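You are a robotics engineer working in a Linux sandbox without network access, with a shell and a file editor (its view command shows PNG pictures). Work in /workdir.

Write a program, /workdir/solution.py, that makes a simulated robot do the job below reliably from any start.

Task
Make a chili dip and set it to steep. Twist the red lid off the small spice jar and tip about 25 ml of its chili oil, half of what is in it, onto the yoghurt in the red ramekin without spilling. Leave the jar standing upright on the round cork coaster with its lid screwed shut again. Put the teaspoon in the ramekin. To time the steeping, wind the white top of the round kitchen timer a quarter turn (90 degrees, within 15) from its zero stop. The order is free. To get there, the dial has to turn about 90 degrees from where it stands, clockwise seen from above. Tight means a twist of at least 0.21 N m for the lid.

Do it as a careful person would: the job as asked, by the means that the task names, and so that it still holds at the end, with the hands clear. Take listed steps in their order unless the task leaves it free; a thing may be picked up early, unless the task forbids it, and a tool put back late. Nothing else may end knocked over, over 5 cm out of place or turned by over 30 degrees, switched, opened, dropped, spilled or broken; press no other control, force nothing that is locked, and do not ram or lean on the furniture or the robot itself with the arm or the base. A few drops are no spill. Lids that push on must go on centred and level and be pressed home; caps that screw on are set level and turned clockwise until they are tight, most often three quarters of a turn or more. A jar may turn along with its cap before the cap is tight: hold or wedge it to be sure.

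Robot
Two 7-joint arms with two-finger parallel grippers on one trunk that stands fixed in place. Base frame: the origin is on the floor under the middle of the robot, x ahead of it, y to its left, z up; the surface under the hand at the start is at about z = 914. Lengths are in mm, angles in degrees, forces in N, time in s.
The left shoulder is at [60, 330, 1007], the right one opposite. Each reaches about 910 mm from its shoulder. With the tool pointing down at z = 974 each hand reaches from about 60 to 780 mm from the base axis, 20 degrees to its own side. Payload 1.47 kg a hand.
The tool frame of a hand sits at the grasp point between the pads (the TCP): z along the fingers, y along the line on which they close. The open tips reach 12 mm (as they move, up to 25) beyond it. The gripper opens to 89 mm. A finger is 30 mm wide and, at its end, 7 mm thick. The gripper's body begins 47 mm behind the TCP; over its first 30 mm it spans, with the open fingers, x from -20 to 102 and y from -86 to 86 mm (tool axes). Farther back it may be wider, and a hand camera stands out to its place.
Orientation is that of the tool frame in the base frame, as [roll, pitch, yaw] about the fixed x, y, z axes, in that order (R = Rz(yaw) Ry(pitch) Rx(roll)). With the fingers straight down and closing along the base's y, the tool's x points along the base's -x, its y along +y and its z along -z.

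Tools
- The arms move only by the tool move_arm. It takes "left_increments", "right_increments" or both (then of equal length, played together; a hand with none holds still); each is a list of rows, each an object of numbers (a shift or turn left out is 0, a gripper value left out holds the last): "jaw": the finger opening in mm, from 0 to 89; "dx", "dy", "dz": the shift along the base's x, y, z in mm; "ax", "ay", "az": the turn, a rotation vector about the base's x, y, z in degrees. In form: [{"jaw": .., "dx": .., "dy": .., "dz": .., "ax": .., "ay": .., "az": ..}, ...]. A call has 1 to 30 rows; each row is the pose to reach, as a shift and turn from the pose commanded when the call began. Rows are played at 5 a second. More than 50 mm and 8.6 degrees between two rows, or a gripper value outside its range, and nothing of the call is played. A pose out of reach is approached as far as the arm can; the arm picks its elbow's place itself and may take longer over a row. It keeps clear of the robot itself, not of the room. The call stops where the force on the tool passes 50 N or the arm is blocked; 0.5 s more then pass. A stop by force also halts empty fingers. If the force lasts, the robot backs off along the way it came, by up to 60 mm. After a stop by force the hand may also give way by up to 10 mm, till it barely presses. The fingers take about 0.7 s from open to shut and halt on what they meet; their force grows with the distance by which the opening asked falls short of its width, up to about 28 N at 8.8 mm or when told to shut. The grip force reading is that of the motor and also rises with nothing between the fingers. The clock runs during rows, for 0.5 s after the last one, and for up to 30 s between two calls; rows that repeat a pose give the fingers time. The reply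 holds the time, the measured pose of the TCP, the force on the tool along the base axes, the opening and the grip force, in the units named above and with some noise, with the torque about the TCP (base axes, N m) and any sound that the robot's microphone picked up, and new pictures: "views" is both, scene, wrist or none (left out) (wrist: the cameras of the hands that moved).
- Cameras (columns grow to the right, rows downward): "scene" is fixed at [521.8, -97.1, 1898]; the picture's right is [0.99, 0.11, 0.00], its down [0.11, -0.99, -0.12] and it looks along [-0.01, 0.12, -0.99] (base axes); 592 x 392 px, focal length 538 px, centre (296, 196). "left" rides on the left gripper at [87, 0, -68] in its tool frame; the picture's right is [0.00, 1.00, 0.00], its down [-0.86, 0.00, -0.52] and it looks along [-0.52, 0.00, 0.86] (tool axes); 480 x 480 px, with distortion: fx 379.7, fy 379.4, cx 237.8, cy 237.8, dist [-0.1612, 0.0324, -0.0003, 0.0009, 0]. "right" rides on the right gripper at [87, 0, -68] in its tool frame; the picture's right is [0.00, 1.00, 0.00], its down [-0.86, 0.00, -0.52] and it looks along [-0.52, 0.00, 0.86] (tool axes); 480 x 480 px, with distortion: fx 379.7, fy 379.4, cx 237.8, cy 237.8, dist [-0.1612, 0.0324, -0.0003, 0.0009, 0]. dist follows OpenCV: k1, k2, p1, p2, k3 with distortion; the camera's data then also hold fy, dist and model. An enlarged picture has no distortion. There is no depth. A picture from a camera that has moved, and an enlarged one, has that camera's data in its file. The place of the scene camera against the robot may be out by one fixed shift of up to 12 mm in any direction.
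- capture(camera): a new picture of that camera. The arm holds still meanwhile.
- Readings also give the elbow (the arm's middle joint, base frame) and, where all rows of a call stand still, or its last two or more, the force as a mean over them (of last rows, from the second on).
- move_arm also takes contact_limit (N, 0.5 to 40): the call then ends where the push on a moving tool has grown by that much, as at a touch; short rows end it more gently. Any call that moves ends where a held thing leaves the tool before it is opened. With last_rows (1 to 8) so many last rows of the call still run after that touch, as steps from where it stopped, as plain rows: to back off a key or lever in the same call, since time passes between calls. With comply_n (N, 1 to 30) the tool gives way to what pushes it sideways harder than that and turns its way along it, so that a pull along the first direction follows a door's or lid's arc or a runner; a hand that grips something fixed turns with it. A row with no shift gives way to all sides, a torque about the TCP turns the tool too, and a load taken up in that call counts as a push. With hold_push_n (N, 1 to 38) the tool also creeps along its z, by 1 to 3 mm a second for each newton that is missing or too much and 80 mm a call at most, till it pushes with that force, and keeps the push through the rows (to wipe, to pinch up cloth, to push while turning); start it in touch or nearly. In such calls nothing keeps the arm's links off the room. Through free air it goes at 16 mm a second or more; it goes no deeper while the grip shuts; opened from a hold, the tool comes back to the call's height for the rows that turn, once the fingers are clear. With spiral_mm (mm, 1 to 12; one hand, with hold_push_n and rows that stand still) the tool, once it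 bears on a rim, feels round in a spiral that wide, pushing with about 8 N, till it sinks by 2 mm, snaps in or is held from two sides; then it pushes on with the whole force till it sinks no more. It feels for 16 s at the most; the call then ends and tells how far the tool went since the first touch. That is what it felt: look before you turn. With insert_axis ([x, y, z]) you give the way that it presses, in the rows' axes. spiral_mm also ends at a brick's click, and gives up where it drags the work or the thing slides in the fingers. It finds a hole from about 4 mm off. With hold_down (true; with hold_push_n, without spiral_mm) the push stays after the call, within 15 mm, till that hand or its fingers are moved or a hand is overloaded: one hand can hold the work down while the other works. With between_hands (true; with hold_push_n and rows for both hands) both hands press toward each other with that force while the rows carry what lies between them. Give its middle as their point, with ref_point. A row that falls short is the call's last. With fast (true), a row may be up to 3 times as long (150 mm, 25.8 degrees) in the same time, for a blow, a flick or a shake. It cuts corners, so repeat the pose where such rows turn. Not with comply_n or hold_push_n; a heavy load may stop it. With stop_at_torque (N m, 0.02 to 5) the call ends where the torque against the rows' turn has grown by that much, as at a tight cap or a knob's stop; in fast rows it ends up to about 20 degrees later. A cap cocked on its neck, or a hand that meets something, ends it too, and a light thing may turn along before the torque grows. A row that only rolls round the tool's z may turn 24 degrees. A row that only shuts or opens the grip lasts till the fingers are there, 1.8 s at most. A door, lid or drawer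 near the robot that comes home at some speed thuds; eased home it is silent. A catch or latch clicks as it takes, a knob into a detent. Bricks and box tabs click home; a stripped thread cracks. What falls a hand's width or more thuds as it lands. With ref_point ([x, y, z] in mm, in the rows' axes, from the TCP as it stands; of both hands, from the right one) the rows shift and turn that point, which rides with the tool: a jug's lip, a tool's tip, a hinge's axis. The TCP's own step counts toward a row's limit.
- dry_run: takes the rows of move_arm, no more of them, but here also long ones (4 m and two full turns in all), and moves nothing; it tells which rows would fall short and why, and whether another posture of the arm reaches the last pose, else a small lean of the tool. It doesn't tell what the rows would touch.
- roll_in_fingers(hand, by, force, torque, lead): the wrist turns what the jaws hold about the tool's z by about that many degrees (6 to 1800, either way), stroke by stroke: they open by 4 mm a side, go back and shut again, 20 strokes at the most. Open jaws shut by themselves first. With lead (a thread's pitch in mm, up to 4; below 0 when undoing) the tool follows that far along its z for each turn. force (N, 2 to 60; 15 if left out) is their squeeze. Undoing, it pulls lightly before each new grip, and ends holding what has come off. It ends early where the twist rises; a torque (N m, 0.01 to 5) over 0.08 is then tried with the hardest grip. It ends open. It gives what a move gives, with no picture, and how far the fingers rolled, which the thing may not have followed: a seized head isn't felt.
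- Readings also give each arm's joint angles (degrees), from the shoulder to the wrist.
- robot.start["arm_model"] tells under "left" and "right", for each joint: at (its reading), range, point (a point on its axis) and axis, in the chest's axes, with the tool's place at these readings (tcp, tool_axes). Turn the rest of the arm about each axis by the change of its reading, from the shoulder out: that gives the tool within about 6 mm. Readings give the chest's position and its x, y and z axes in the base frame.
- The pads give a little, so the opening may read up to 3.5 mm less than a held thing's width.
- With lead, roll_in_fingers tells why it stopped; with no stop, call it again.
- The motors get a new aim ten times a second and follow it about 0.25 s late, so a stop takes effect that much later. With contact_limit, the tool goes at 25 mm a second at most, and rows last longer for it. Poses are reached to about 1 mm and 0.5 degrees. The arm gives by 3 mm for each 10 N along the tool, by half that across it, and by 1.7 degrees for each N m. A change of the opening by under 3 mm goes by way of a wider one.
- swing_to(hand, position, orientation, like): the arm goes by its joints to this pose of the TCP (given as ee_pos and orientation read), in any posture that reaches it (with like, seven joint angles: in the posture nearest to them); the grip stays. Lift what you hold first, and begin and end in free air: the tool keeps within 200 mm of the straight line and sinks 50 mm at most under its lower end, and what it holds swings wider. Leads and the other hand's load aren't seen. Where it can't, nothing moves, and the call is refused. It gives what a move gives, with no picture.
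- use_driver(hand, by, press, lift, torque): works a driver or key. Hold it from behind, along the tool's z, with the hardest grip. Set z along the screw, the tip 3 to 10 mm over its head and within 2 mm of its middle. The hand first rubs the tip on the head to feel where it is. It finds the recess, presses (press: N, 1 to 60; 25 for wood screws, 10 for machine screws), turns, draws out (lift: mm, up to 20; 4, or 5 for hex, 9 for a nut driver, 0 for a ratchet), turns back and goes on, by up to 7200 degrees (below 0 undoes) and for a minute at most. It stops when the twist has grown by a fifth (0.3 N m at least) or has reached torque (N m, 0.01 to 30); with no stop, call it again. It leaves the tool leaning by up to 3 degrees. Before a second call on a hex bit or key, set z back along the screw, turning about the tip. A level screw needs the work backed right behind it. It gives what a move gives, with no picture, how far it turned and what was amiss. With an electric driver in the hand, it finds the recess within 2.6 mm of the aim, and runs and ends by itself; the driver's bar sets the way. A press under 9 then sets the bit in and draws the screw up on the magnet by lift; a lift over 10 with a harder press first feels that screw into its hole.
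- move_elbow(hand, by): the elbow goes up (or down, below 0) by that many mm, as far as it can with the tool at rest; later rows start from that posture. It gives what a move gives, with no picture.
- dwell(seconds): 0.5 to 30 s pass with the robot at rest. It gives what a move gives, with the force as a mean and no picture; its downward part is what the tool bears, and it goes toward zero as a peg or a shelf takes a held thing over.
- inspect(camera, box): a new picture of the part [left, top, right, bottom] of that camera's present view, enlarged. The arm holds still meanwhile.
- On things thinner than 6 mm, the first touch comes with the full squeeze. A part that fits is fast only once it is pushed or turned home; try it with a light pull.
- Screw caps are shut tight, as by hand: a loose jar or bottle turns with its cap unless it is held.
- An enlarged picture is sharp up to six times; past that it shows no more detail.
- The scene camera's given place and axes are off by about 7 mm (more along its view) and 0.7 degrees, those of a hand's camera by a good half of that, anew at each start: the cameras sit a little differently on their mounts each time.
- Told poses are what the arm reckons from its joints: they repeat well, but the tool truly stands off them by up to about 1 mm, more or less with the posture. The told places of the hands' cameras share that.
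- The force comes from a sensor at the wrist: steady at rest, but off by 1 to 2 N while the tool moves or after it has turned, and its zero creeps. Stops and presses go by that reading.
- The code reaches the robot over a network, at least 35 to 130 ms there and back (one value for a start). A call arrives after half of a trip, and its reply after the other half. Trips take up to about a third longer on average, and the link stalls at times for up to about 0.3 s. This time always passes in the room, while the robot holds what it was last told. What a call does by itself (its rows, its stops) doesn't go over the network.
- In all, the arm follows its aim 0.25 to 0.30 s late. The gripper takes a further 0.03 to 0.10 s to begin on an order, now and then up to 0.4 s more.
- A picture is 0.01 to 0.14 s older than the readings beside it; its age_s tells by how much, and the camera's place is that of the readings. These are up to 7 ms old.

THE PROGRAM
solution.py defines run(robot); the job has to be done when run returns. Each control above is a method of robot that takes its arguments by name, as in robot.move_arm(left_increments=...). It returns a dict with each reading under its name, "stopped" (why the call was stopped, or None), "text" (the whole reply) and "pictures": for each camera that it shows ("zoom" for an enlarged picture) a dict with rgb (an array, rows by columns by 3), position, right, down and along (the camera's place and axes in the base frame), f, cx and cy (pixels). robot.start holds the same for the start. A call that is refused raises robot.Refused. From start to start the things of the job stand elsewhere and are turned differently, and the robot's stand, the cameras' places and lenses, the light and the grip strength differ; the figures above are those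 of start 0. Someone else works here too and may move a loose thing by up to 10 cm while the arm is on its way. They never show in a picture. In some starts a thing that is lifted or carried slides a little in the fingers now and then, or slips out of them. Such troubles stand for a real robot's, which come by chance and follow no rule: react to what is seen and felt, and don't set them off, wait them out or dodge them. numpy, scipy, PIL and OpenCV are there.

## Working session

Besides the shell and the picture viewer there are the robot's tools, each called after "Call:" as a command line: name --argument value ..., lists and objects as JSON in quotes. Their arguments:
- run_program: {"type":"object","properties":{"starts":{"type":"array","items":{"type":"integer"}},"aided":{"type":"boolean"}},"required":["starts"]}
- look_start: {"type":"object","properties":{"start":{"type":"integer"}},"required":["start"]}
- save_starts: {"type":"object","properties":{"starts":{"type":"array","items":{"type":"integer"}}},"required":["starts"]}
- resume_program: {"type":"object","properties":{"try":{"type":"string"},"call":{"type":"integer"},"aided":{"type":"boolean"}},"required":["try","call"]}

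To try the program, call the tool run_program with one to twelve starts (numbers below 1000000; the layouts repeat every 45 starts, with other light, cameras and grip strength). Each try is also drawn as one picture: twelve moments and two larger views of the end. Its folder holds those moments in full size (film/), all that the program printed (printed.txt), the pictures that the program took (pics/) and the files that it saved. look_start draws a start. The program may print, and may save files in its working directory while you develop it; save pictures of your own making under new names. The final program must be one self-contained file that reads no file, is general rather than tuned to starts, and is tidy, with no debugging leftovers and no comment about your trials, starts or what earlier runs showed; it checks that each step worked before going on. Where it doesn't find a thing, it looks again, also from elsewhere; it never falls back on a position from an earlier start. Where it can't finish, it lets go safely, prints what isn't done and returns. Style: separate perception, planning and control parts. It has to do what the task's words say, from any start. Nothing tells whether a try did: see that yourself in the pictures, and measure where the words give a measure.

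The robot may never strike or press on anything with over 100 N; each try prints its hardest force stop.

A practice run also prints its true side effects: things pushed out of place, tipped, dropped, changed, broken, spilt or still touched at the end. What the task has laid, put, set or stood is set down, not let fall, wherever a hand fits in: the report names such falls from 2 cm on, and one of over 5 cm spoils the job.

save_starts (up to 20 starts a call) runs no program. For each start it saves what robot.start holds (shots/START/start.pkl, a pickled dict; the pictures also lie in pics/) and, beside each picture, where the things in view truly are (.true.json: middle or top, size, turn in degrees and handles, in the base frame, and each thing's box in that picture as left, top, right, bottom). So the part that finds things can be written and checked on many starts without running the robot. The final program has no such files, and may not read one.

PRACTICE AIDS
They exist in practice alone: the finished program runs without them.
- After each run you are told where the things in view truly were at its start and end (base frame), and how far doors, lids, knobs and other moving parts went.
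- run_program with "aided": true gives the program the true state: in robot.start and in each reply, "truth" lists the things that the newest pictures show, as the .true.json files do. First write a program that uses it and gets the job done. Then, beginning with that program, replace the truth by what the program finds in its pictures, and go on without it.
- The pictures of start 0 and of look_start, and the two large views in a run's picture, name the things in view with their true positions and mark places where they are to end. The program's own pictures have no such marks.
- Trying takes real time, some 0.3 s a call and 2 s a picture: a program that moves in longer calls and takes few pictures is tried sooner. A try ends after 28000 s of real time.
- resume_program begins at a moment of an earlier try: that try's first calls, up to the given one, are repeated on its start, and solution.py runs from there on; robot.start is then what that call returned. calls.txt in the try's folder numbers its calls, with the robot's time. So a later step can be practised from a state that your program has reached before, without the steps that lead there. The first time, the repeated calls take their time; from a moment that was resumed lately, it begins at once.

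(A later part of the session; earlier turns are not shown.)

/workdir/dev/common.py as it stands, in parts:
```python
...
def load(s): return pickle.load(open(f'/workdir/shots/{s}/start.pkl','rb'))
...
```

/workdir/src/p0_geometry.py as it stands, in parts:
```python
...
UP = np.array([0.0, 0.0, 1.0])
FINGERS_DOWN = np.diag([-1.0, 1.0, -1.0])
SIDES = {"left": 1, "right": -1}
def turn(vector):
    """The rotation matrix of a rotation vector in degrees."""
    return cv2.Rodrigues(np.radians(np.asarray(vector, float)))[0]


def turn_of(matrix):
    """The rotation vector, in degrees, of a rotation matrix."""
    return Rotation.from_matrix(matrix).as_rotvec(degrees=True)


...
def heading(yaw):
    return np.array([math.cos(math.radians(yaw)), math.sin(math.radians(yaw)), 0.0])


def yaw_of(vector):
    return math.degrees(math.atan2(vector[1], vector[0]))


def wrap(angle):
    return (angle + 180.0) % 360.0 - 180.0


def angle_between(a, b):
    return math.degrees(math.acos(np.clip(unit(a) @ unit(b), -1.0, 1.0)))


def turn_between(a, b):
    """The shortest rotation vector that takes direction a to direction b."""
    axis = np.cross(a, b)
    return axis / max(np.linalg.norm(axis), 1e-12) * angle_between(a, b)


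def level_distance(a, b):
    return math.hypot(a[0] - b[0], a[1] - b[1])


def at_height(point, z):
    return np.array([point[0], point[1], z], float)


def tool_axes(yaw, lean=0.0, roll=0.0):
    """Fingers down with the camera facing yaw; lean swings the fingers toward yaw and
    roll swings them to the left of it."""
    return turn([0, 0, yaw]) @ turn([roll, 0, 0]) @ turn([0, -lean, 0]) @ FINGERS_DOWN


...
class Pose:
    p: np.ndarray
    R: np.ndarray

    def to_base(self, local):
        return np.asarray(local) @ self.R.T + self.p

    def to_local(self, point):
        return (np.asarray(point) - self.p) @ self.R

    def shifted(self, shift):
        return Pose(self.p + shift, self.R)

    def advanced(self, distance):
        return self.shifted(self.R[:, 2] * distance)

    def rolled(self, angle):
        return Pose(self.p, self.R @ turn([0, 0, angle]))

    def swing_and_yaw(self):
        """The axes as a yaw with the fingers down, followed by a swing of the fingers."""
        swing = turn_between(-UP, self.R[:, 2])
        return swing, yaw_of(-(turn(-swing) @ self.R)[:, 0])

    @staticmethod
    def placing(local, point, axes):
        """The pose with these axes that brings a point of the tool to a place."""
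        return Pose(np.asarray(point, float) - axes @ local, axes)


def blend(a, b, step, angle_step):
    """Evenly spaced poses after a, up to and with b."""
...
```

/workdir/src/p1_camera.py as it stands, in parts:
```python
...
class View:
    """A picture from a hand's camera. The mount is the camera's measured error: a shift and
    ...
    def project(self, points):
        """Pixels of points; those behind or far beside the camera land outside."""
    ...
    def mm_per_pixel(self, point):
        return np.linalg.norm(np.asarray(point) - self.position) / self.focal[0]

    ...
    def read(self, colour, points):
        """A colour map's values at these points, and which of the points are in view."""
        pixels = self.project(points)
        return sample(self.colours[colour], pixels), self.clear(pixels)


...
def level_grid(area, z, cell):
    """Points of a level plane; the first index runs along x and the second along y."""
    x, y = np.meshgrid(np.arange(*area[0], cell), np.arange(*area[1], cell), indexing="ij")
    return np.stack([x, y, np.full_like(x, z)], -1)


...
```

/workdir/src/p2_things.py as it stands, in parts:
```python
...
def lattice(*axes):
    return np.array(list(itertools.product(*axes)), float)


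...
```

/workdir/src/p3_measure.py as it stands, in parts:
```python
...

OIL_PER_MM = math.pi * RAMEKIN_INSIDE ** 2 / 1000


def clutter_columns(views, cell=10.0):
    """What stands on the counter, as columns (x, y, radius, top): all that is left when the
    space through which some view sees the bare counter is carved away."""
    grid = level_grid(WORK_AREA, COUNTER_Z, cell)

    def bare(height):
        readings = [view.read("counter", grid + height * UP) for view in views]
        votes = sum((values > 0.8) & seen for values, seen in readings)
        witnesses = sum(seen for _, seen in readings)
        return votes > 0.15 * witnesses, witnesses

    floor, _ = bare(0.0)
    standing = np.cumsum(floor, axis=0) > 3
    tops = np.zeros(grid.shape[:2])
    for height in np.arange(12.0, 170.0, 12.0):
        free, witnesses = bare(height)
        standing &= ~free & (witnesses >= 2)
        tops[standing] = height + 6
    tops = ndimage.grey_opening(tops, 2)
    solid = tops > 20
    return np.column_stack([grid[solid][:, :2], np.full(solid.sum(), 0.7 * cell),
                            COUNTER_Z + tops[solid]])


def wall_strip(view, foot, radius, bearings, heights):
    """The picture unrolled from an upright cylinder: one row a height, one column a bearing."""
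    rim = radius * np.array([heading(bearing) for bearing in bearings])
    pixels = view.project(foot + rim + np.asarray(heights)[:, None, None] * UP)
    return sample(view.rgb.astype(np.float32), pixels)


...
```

View /workdir/view/a.png

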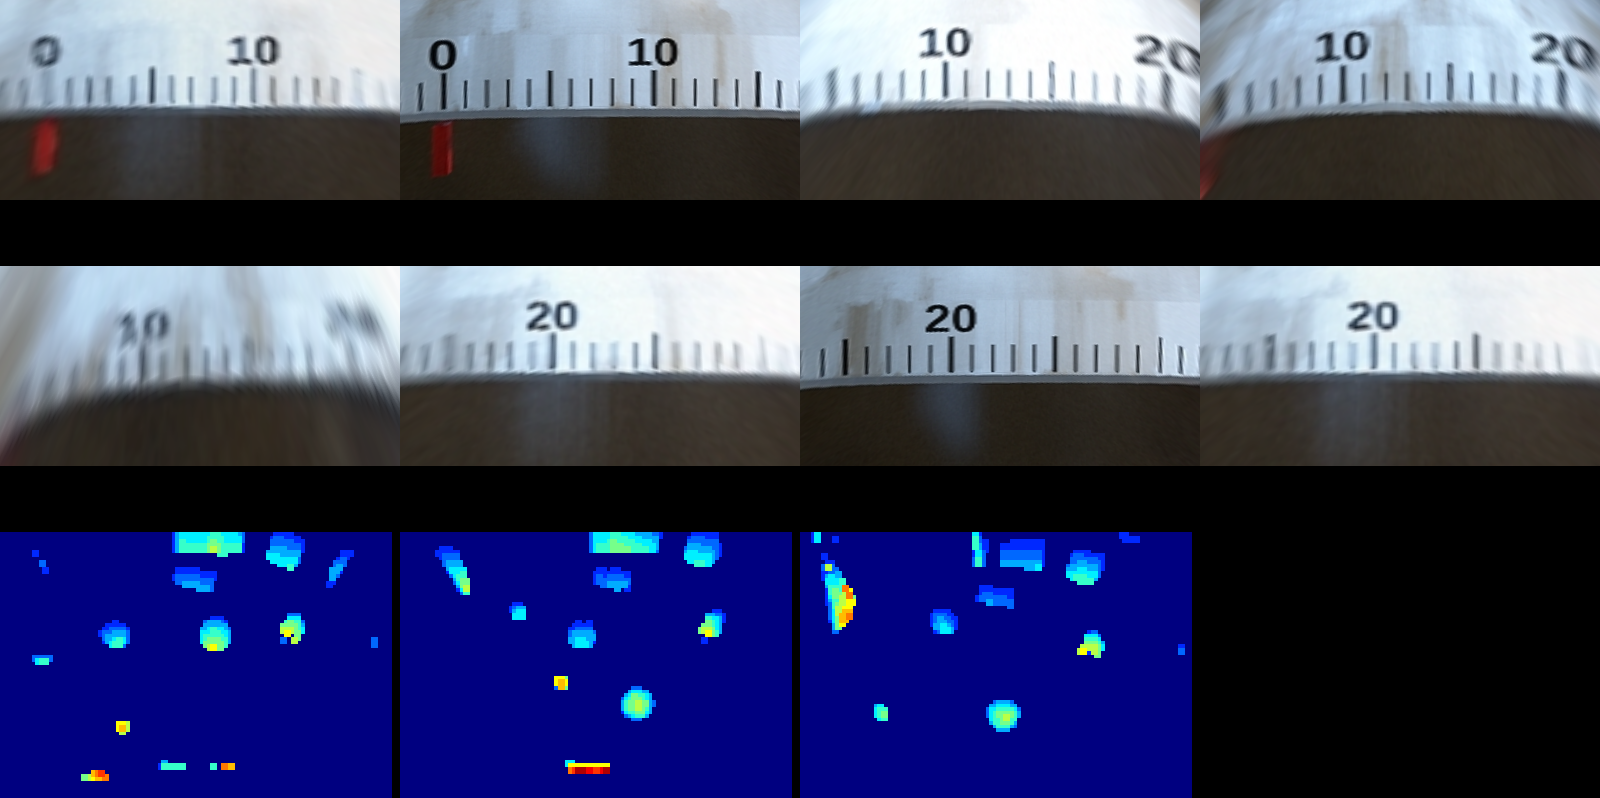

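```bash
cd /workdir; python3 - <<'E'
s=open('src/p3_measure.py').read()
a=s.index('def clutter_columns'); b=s.index('def wall_strip')
s=s[:a]+'''def clutter_columns(views, cell=10.0):
    """What stands on the counter, as columns (x, y, radius, top): all that is left when the
    space through which the views see the bare counter is carved away."""
    grid = level_grid(CLUTTER_AREA, COUNTER_Z, cell)
    tops, filled = np.zeros(grid.shape[:2]), np.zeros(grid.shape[:2])
    for count, height in enumerate(np.arange(12.0, 170.0, 12.0), 1):
        readings = [view.read("counter", grid + height * UP) for view in views]
        bare = sum((values > 0.9) & seen for values, seen in readings)
        witnesses = sum(seen for _, seen in readings)
        solid = (bare <= 0.2 * witnesses) & (witnesses >= 2)
        filled += solid
        tops[solid & (filled >= 0.6 * count)] = height + 6
    tops = ndimage.grey_opening(tops, 2)
    solid = tops > 20
    return np.column_stack([grid[solid][:, :2], np.full(solid.sum(), 1.2 * cell),
                            COUNTER_Z + tops[solid]])


'''+s[b:]
s=s.replace("OIL_PER_MM =","CLUTTER_AREA = ((330.0, 940.0), (-560.0, 560.0))\nOIL_PER_MM =")
open('src/p3_measure.py','w').write(s)
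s=open('src/p0_geometry.py').read()
a=s.index('    def swing_and_yaw'); b=s.index('    @staticmethod')
s=s[:a]+'''    def swung(self, rotation):
        return Pose(self.p, turn(rotation) @ self.R)

    def carrying(self, inner):
        """The pose of something that has the inner pose in this frame."""
        return Pose(self.to_base(inner.p), self.R @ inner.R)

    def seeing(self, outer):
        """The pose, in this frame, of something that has the outer pose."""
        return Pose(self.to_local(outer.p), self.R.T @ outer.R)

    def yaw_and_swing(self):
        """The axes as a swing of the fingers from straight down, followed by a yaw."""
        swing = turn_between(-UP, self.R[:, 2])
        yaw = yaw_of(-(turn(-swing) @ self.R)[:, 0])
        return yaw, turn([0, 0, -yaw]) @ swing

'''+s[b:]
s=s.replace('''def tool_axes(yaw, lean=0.0, roll=0.0):
    """Fingers down with the camera facing yaw; lean swings the fingers toward yaw and
    roll swings them to the left of it."""
    return turn([0, 0, yaw]) @ turn([roll, 0, 0]) @ turn([0, -lean, 0]) @ FINGERS_DOWN
''','''def tool_axes(yaw, lean=0.0):
    """Fingers down with the camera facing yaw; lean swings the fingers toward yaw."""
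    return turn([0, 0, yaw]) @ turn([0, -lean, 0]) @ FINGERS_DOWN
''')
open('src/p0_geometry.py','w').write(s)
E
cat > src/p4_plan.py <<'E'


# ======================================================================================
# Planning: reach, clearance and routes
# ======================================================================================

SHOULDERS = {name: np.array([60.0, 330.0 * side, 1007.0]) for name, side in SIDES.items()}
CAMERA_ON_TOOL = np.array([87.0, 0.0, -68.0])
CAMERA_PITCH = 31.0
SAFE_LEVEL = COUNTER_Z + 130.0
WINDINGS = range(35, 330, 15)


def fingertip(opening):
    """How far the fingertips reach beyond the TCP."""
    return math.sqrt(55.0 ** 2 - (opening / 2 - 9.0) ** 2) - 30.0


def hand_points(opening):
    """Points on the outside of the hand and its camera, in the tool frame."""
    half = opening / 2
    return np.vstack([lattice((-15, 15), (-half - 8, half + 8), (fingertip(opening), 0)),
                      lattice((-15, 15), (-half - 25, half + 25), [-22]),
                      lattice((-20, 20), (-half - 42, -30, 30, half + 42), [-47]),
                      lattice((60, 102), (-40, 0, 40), [-47]),
                      lattice([120], (-40, 0, 40), (-57, -99)),
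                      lattice((-60, 40), (-45, 45), [-110])])


def reach_margin(hand, pose):
    """By how much the arm could stretch farther toward this pose."""
    wrist = pose.to_base([0, 0, -247.0]) - SHOULDERS[hand]
    along = wrist @ pose.R[:, 2]
    return 637.0 - math.hypot(along, np.linalg.norm(wrist - along * pose.R[:, 2]) - 76.0)


def outward_yaw(hand, point):
    return yaw_of(point - SHOULDERS[hand])


def within_reach(hand, pose, margin=8.0):
    """The pose with the fingers swung away from the shoulder as far as the reach needs."""
    axis = np.cross(-UP, heading(outward_yaw(hand, pose.p)))
    for angle in np.arange(0.0, 50.0, 0.5):
        if reach_margin(hand, pose.swung(axis * angle)) >= margin:
            return pose.swung(axis * angle)
    return pose


def winding_of(hand, pose):
    """How far the wrist is wound for this pose; it cannot pass through 0 or 360."""
    return SIDES[hand] * (pose.yaw_and_swing()[0] - outward_yaw(hand, pose.p)) % 360.0


def yaw_for(hand, point, winding):
    return outward_yaw(hand, point) + SIDES[hand] * winding


def clearance(points, columns):
    """The least distance from the points to the columns; below zero inside them."""
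    if len(columns) == 0:
        return math.inf
    beside = np.linalg.norm(points[:, None, :2] - columns[:, :2], axis=-1) - columns[:, 2]
    above = points[:, 2:] - columns[:, 3]
    outside = np.hypot(np.maximum(beside, 0), np.maximum(above, 0))
    return float(np.where(outside > 0, outside, np.maximum(beside, above)).min())


def pose_cost(hand, pose, opening, columns):
    """How awkward a pose is: short of reach, near the wrist's stop or close to other things."""
    winding = winding_of(hand, pose)
    room = clearance(pose.to_base(hand_points(opening)), columns)
    return (10.0 * max(0.0, 5.0 - reach_margin(hand, pose))
            + 5.0 * max(0.0, 28.0 - min(winding, 360.0 - winding))
            + 0.3 * max(0.0, 45.0 - room) + 3.0 * max(0.0, 12.0 - room))


def eased(count):
    """Shares of a way, for a move that starts and ends slowly."""
    steps = np.minimum(np.arange(1, count + 1), np.arange(count, 0, -1)).clip(max=3)
    return np.cumsum(steps) / steps.sum()


def sweep(hand, start, goal, start_winding, step):
    """Poses from start to goal that turn the wrist the way that avoids its stop."""
    (yaw, swing), (_, last_swing) = start.yaw_and_swing(), goal.yaw_and_swing()
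    yaw_change = (SIDES[hand] * (winding_of(hand, goal) - start_winding)
                  + wrap(outward_yaw(hand, goal.p) - outward_yaw(hand, start.p)))
    length = max(np.linalg.norm(goal.p - start.p) / step,
                 (np.linalg.norm(last_swing - swing) + abs(yaw_change)) / min(7.0, step / 4))
    return [Pose(start.p + (goal.p - start.p) * share,
                 turn([0, 0, yaw + yaw_change * share])
                 @ turn(swing + (last_swing - swing) * share) @ FINGERS_DOWN)
            for share in eased(math.ceil(length) + min(2, math.ceil(length)))]


def route(hand, start, goal, start_winding, hang, step):
    """Up, across and down, so that what hangs below the TCP passes over everything."""
    level = SAFE_LEVEL + hang
    top = Pose(at_height(start.p, max(start.p[2], level)), start.R)
    over = Pose(at_height(goal.p, max(goal.p[2], level)), goal.R)
    corners = (blend(start, top, step / 2, 6.0) + sweep(hand, top, over, start_winding, step)
               + blend(over, goal, step / 2, 6.0))
    poses = [start]
    for corner in corners:
        poses += blend(poses[-1], within_reach(hand, corner), 48.0, 8.0)
    return poses[1:]


def looking_at(target, distance, axes, above_axis):
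    """The pose from which the camera sees the target that many degrees above its axis."""
    angle = math.radians(CAMERA_PITCH - above_axis)
    sight = distance * np.array([-math.sin(angle), 0.0, math.cos(angle)])
    return Pose.placing(CAMERA_ON_TOOL + sight, target, axes)


# ======================================================================================
# Planning: grips and poses of the job
# ======================================================================================

LID_HAND, JAR_HAND = "left", "right"
LID_IN_FINGERS = np.array([0.0, 0.0, 15.0])
JAR_IN_FINGERS = Pose(np.array([45.0, 0.0, 3.0]), turn([0, -90, 0]))
STATION = Pose(np.array([500.0, 40.0, 1105.0]), tool_axes(-8.0, 90.0))
HANDOVER_YAW = 82.0
LOOKING_TILT = 55.0
SPOON_GRIP, SPOON_TIP, SPOON_SLOPE = -36.0, np.array([69.0, 0.0, 10.0]), 35.0
DIAL_GRIP_HEIGHT = 61.0


@dataclass
class Option:
    """One way to do something: its cost, the hand, its pose, and the opening on the way in."""
    cost: float
    hand: str
    pose: Pose
    opening: float = 89.0


def lid_grip(foot, yaw, lean=0.0):
    return Pose.placing(LID_IN_FINGERS, foot + LID_MIDDLE * UP, tool_axes(yaw, lean))


def lid_options(foot, columns, leans=(0, -8, -16, -24, -32, -40)):
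    """Ways to hold a standing jar by its lid; leaning between the pads adds reach."""
    options = []
    for winding, lean in itertools.product(WINDINGS, leans):
        pose = lid_grip(foot, yaw_for(LID_HAND, foot, winding), lean)
        lifted = reach_margin(LID_HAND, pose.shifted(25 * UP))
        cost = (pose_cost(LID_HAND, pose, 75.0, columns) + 0.5 * abs(lean)
                + 0.02 * abs(winding - 100) + 5.0 * max(0.0, 10.0 - lifted))
        options.append(Option(cost, LID_HAND, pose, 75.0))
    return options


def lying_jar_options(jar, columns):
    """The grip round a lying jar's body that serves for opening and pouring too."""
    point = jar.to_base([JAR_IN_FINGERS.p[0] + 3, 0.0, fingertip(2 * JAR_RADIUS) + 3])
    pose = Pose(point, tool_axes(yaw_of(jar.R[:, 0])))
    return [Option(pose_cost(JAR_HAND, pose, 70.0, columns), JAR_HAND, pose, 70.0)]


def pour_axes(yaw, tilt, jar):
    """The tool's axes that tip the jar toward yaw; jar is its pose in the fingers."""
    return tool_axes(yaw, 90.0 - tilt + math.degrees(math.asin(jar.R[2, 2])))


def pour_pose(ramekin, yaw, tilt, jar):
    """The jar's lip just over the ramekin's middle, and its body clear of the rim."""
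    lip = jar.to_base([NECK_RADIUS, 0.0, JAR_LIP])
    height = RAMEKIN_TOP + 15.0 + 35.0 / math.tan(math.radians(tilt))
    return Pose.placing(lip, ramekin.p + height * UP - 7.0 * heading(yaw), pour_axes(yaw, tilt, jar))


def level_watch_pose(ramekin, yaw):
    """From here the jar hand's camera sees past the jar onto the ramekin's far wall."""
    return looking_at(ramekin.p + 30 * UP, 170.0, tool_axes(yaw, 90.0 - LOOKING_TILT), 22.0)


def pour_options(ramekin, jar, columns):
    options = []
    for winding in range(30, 200, 10):
        yaw = yaw_for(JAR_HAND, ramekin.p, winding)
        poses = [level_watch_pose(ramekin, yaw)]
        poses += [pour_pose(ramekin, yaw, tilt, jar) for tilt in (68.0, 86.0)]
        cost = max(pose_cost(JAR_HAND, pose, 2 * JAR_RADIUS, columns) for pose in poses)
        options.append(Option(cost + 0.1 * abs(winding - 45), JAR_HAND, poses[0]))
    return options


def spoon_options(spoon, columns):
    """Grips across the handle, by either hand, with the camera toward either end."""
    options = []
    for hand, flip, shift in itertools.product(SIDES, (0.0, 180.0), (0.0, 8.0)):
        tips = spoon.to_base([SPOON_GRIP + shift, 0.0, 0.0])
        upright = Pose(tips + fingertip(30.0) * UP, tool_axes(yaw_of(spoon.R[:, 0]) + flip))
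        axes = within_reach(hand, upright.shifted(10 * UP)).R
        pose = Pose.placing([0.0, 0.0, fingertip(30.0)], tips, axes)
        cost = (pose_cost(hand, pose, 30.0, columns) + 4.0 * angle_between(axes[:, 2], -UP)
                + 0.05 * flip + shift)
        options.append(Option(cost, hand, pose, 30.0))
    return options


def spoon_rest_options(hand, ramekin, spoon, columns):
    """Poses that slope the held spoon into the ramekin, its tip near the far wall."""
    options = []
    for yaw in range(0, 360, 15):
        axes = turn([0, 0, yaw]) @ turn([0, SPOON_SLOPE, 0]) @ spoon.R.T
        tip = ramekin.p + (RAMEKIN_INSIDE - 10.0) * heading(yaw) + 7.0 * UP
        pose = Pose.placing(spoon.to_base(SPOON_TIP), tip, axes)
        lifted = reach_margin(hand, pose.shifted(70 * UP))
        cost = (pose_cost(hand, pose, 30.0, columns) + 5.0 * max(0.0, 10.0 - lifted)
                + 0.03 * abs(winding_of(hand, pose) - 180) + 0.05 * max(0.0, 120.0 - lifted))
        options.append(Option(cost, hand, pose))
    return options


def dial_options(timer, columns, angle):
    """Grips on the dial from which the wrist can turn it clockwise by that angle."""
    options = []
    for hand, winding in itertools.product(SIDES, WINDINGS):
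        if not 25 <= winding - SIDES[hand] * angle <= 335:
            continue
        pose = Pose(timer.p + DIAL_GRIP_HEIGHT * UP, tool_axes(yaw_for(hand, timer.p, winding)))
        cost = max(pose_cost(hand, pose.rolled(angle * share), 89.0, columns)
                   for share in (0.0, 0.25, 0.5, 0.75, 1.0))
        cost += 0.02 * abs(winding - SIDES[hand] * angle / 2 - 80)
        options.append(Option(cost + 0.02 * level_distance(timer.p, SHOULDERS[hand]), hand, pose))
    return options
E
cat > src/p5_control.py <<'E'


# ======================================================================================
# Control
# ======================================================================================

class Trouble(Exception):
    """A step did not go as planned."""


class Slipped(Trouble):
    """What a hand held is no longer in it."""


class Arm:
    """One arm with its hand and camera. The aim is the pose last commanded."""

    def __init__(self, rig, name):
        self.rig, self.robot, self.name = rig, rig.robot, name
        self.aim = self.pose
        self.mount, self.tint = None, None
        self.load, self.hang = None, 0.0

    def reading(self, name):
        return self.rig.reply[f"{self.name}_{name}"]

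    @property
    def pose(self):
        axes = Rotation.from_euler("xyz", self.reading("orientation"), degrees=True).as_matrix()
        return Pose(np.array(self.reading("ee_pos"), float), axes)

    @property
    def opening(self):
        return self.reading("gripper_width")

    @property
    def winding(self):
        """The wrist's winding, counted on past 0 or 360 where the last joint says so."""
        winding = winding_of(self.name, self.aim)
        return winding + 360.0 * round((self.reading("joint angles")[6] + 180.0 - winding) / 360.0)

    def rows(self, poses, opening=None):
        jaw = {} if opening is None else {"jaw": float(opening)}
        steps = [np.r_[pose.p - self.aim.p, turn_of(pose.R @ self.aim.R.T)] for pose in poses]
        return {f"{self.name}_increments": [
            dict(zip(("dx", "dy", "dz", "ax", "ay", "az"), map(float, step)), **jaw)
            for step in steps]}

    def play(self, poses, opening=None, **options):
        """Go through the poses; returns whether the robot stopped at something on the way."""
        for first in range(0, len(poses), 30):
            part = poses[first:first + 30]
            reply = self.rig.reply = self.robot.move_arm(**self.rows(part, opening), **options)
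            short = "out of reach" in reply["text"]
            exact = not (reply["stopped"] or short or "hold_push_n" in options)
            self.aim = part[-1] if exact else self.pose
            if self.load and opening is None and self.opening < self.load.least_opening:
                lost, self.load, self.hang = self.load, None, 0.0
                raise Slipped(f"the {lost.name} slipped out of the {self.name} hand")
            if reply["stopped"]:
                return True
            if short:
                raise Trouble(f"the {self.name} hand could not reach its pose")
        return False

    def follow(self, poses, opening=None, **options):
        if self.play(poses, opening, **options):
            raise Trouble(f"the {self.name} hand was stopped: {self.rig.reply['stopped']}")

    def move(self, goal, step=15.0, opening=None):
        self.follow(blend(self.aim, goal, step, min(6.0, step / 2)), opening)

    def feel(self, goal, limit, step=5.0):
        """Move slowly toward the goal; returns whether the hand touched something first."""
        return self.play(blend(self.aim, goal, step, 3.0), contact_limit=limit)

    def route_to(self, goal):
        step = self.load.step if self.load else 45.0
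        return route(self.name, self.aim, goal, self.winding, max(self.hang, 25.0), step)

    def travel(self, goal, opening=None):
        self.follow(self.route_to(goal), opening)

    def can_follow(self, poses):
        picked = poses[::-math.ceil(len(poses) / 30)][::-1]
        return "fall short" not in self.robot.dry_run(**self.rows(picked))["text"]

    def settle(self):
        """Come to rest in free air, and take up any gap between the aim and the true pose."""
        goal = self.aim
        self.rig.wait(0.5)
        if (np.linalg.norm(self.pose.p - goal.p) > 1.5
                or np.linalg.norm(turn_of(self.pose.R @ goal.R.T)) > 1.0):
            self.aim = self.pose
            self.move(goal)
            self.rig.wait(0.5)

    def close(self):
        """Shut the fingers with all their force; returns the opening that is left."""
        self.follow([self.aim] * 3, 0.0)
        return self.opening

    def open(self, opening):
        self.load, self.hang = None, 0.0
        self.follow([self.aim] * 2, opening)

    def steady_force(self):
        self.rig.wait(0.7)
        return np.array(self.reading("ft_force"), float)

    def view_of(self, picture):
        return View(picture, self.name, self.mount, self.tint, self.opening)

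    def look(self):
        self.settle()
        return self.view_of(self.robot.capture(camera=self.name)["pictures"][self.name])

    def zoom(self, view, point, radius):
        """An enlarged picture of what the view shows within that radius of a point."""
        half = radius / view.mm_per_pixel(point)
        middle = np.clip(view.project(point), half, view.size - half)
        box = [int(value) for value in np.r_[middle - half, middle + half].clip(0, view.size[0])]
        return self.view_of(self.robot.inspect(camera=self.name, box=box)["pictures"]["zoom"])


@dataclass(frozen=True)
class Load:
    """Something in a hand: the opening below which it is gone, and the pace to carry it at."""
    name: str
    least_opening: float
    step: float


CLOSED_JAR, OPEN_JAR = Load("jar", 30.0, 30.0), Load("open jar", 30.0, 18.0)
LID, TEASPOON = Load("lid", 30.0, 30.0), Load("teaspoon", 2.0, 30.0)


class Rig:
    """The robot, its newest readings and its two arms."""

    def __init__(self, robot):
        self.robot, self.reply = robot, robot.start
        self.arms = {name: Arm(self, name) for name in SIDES}

    def wait(self, seconds):
        self.reply = self.robot.dwell(seconds=seconds)
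E
```

```text
(no output)
```

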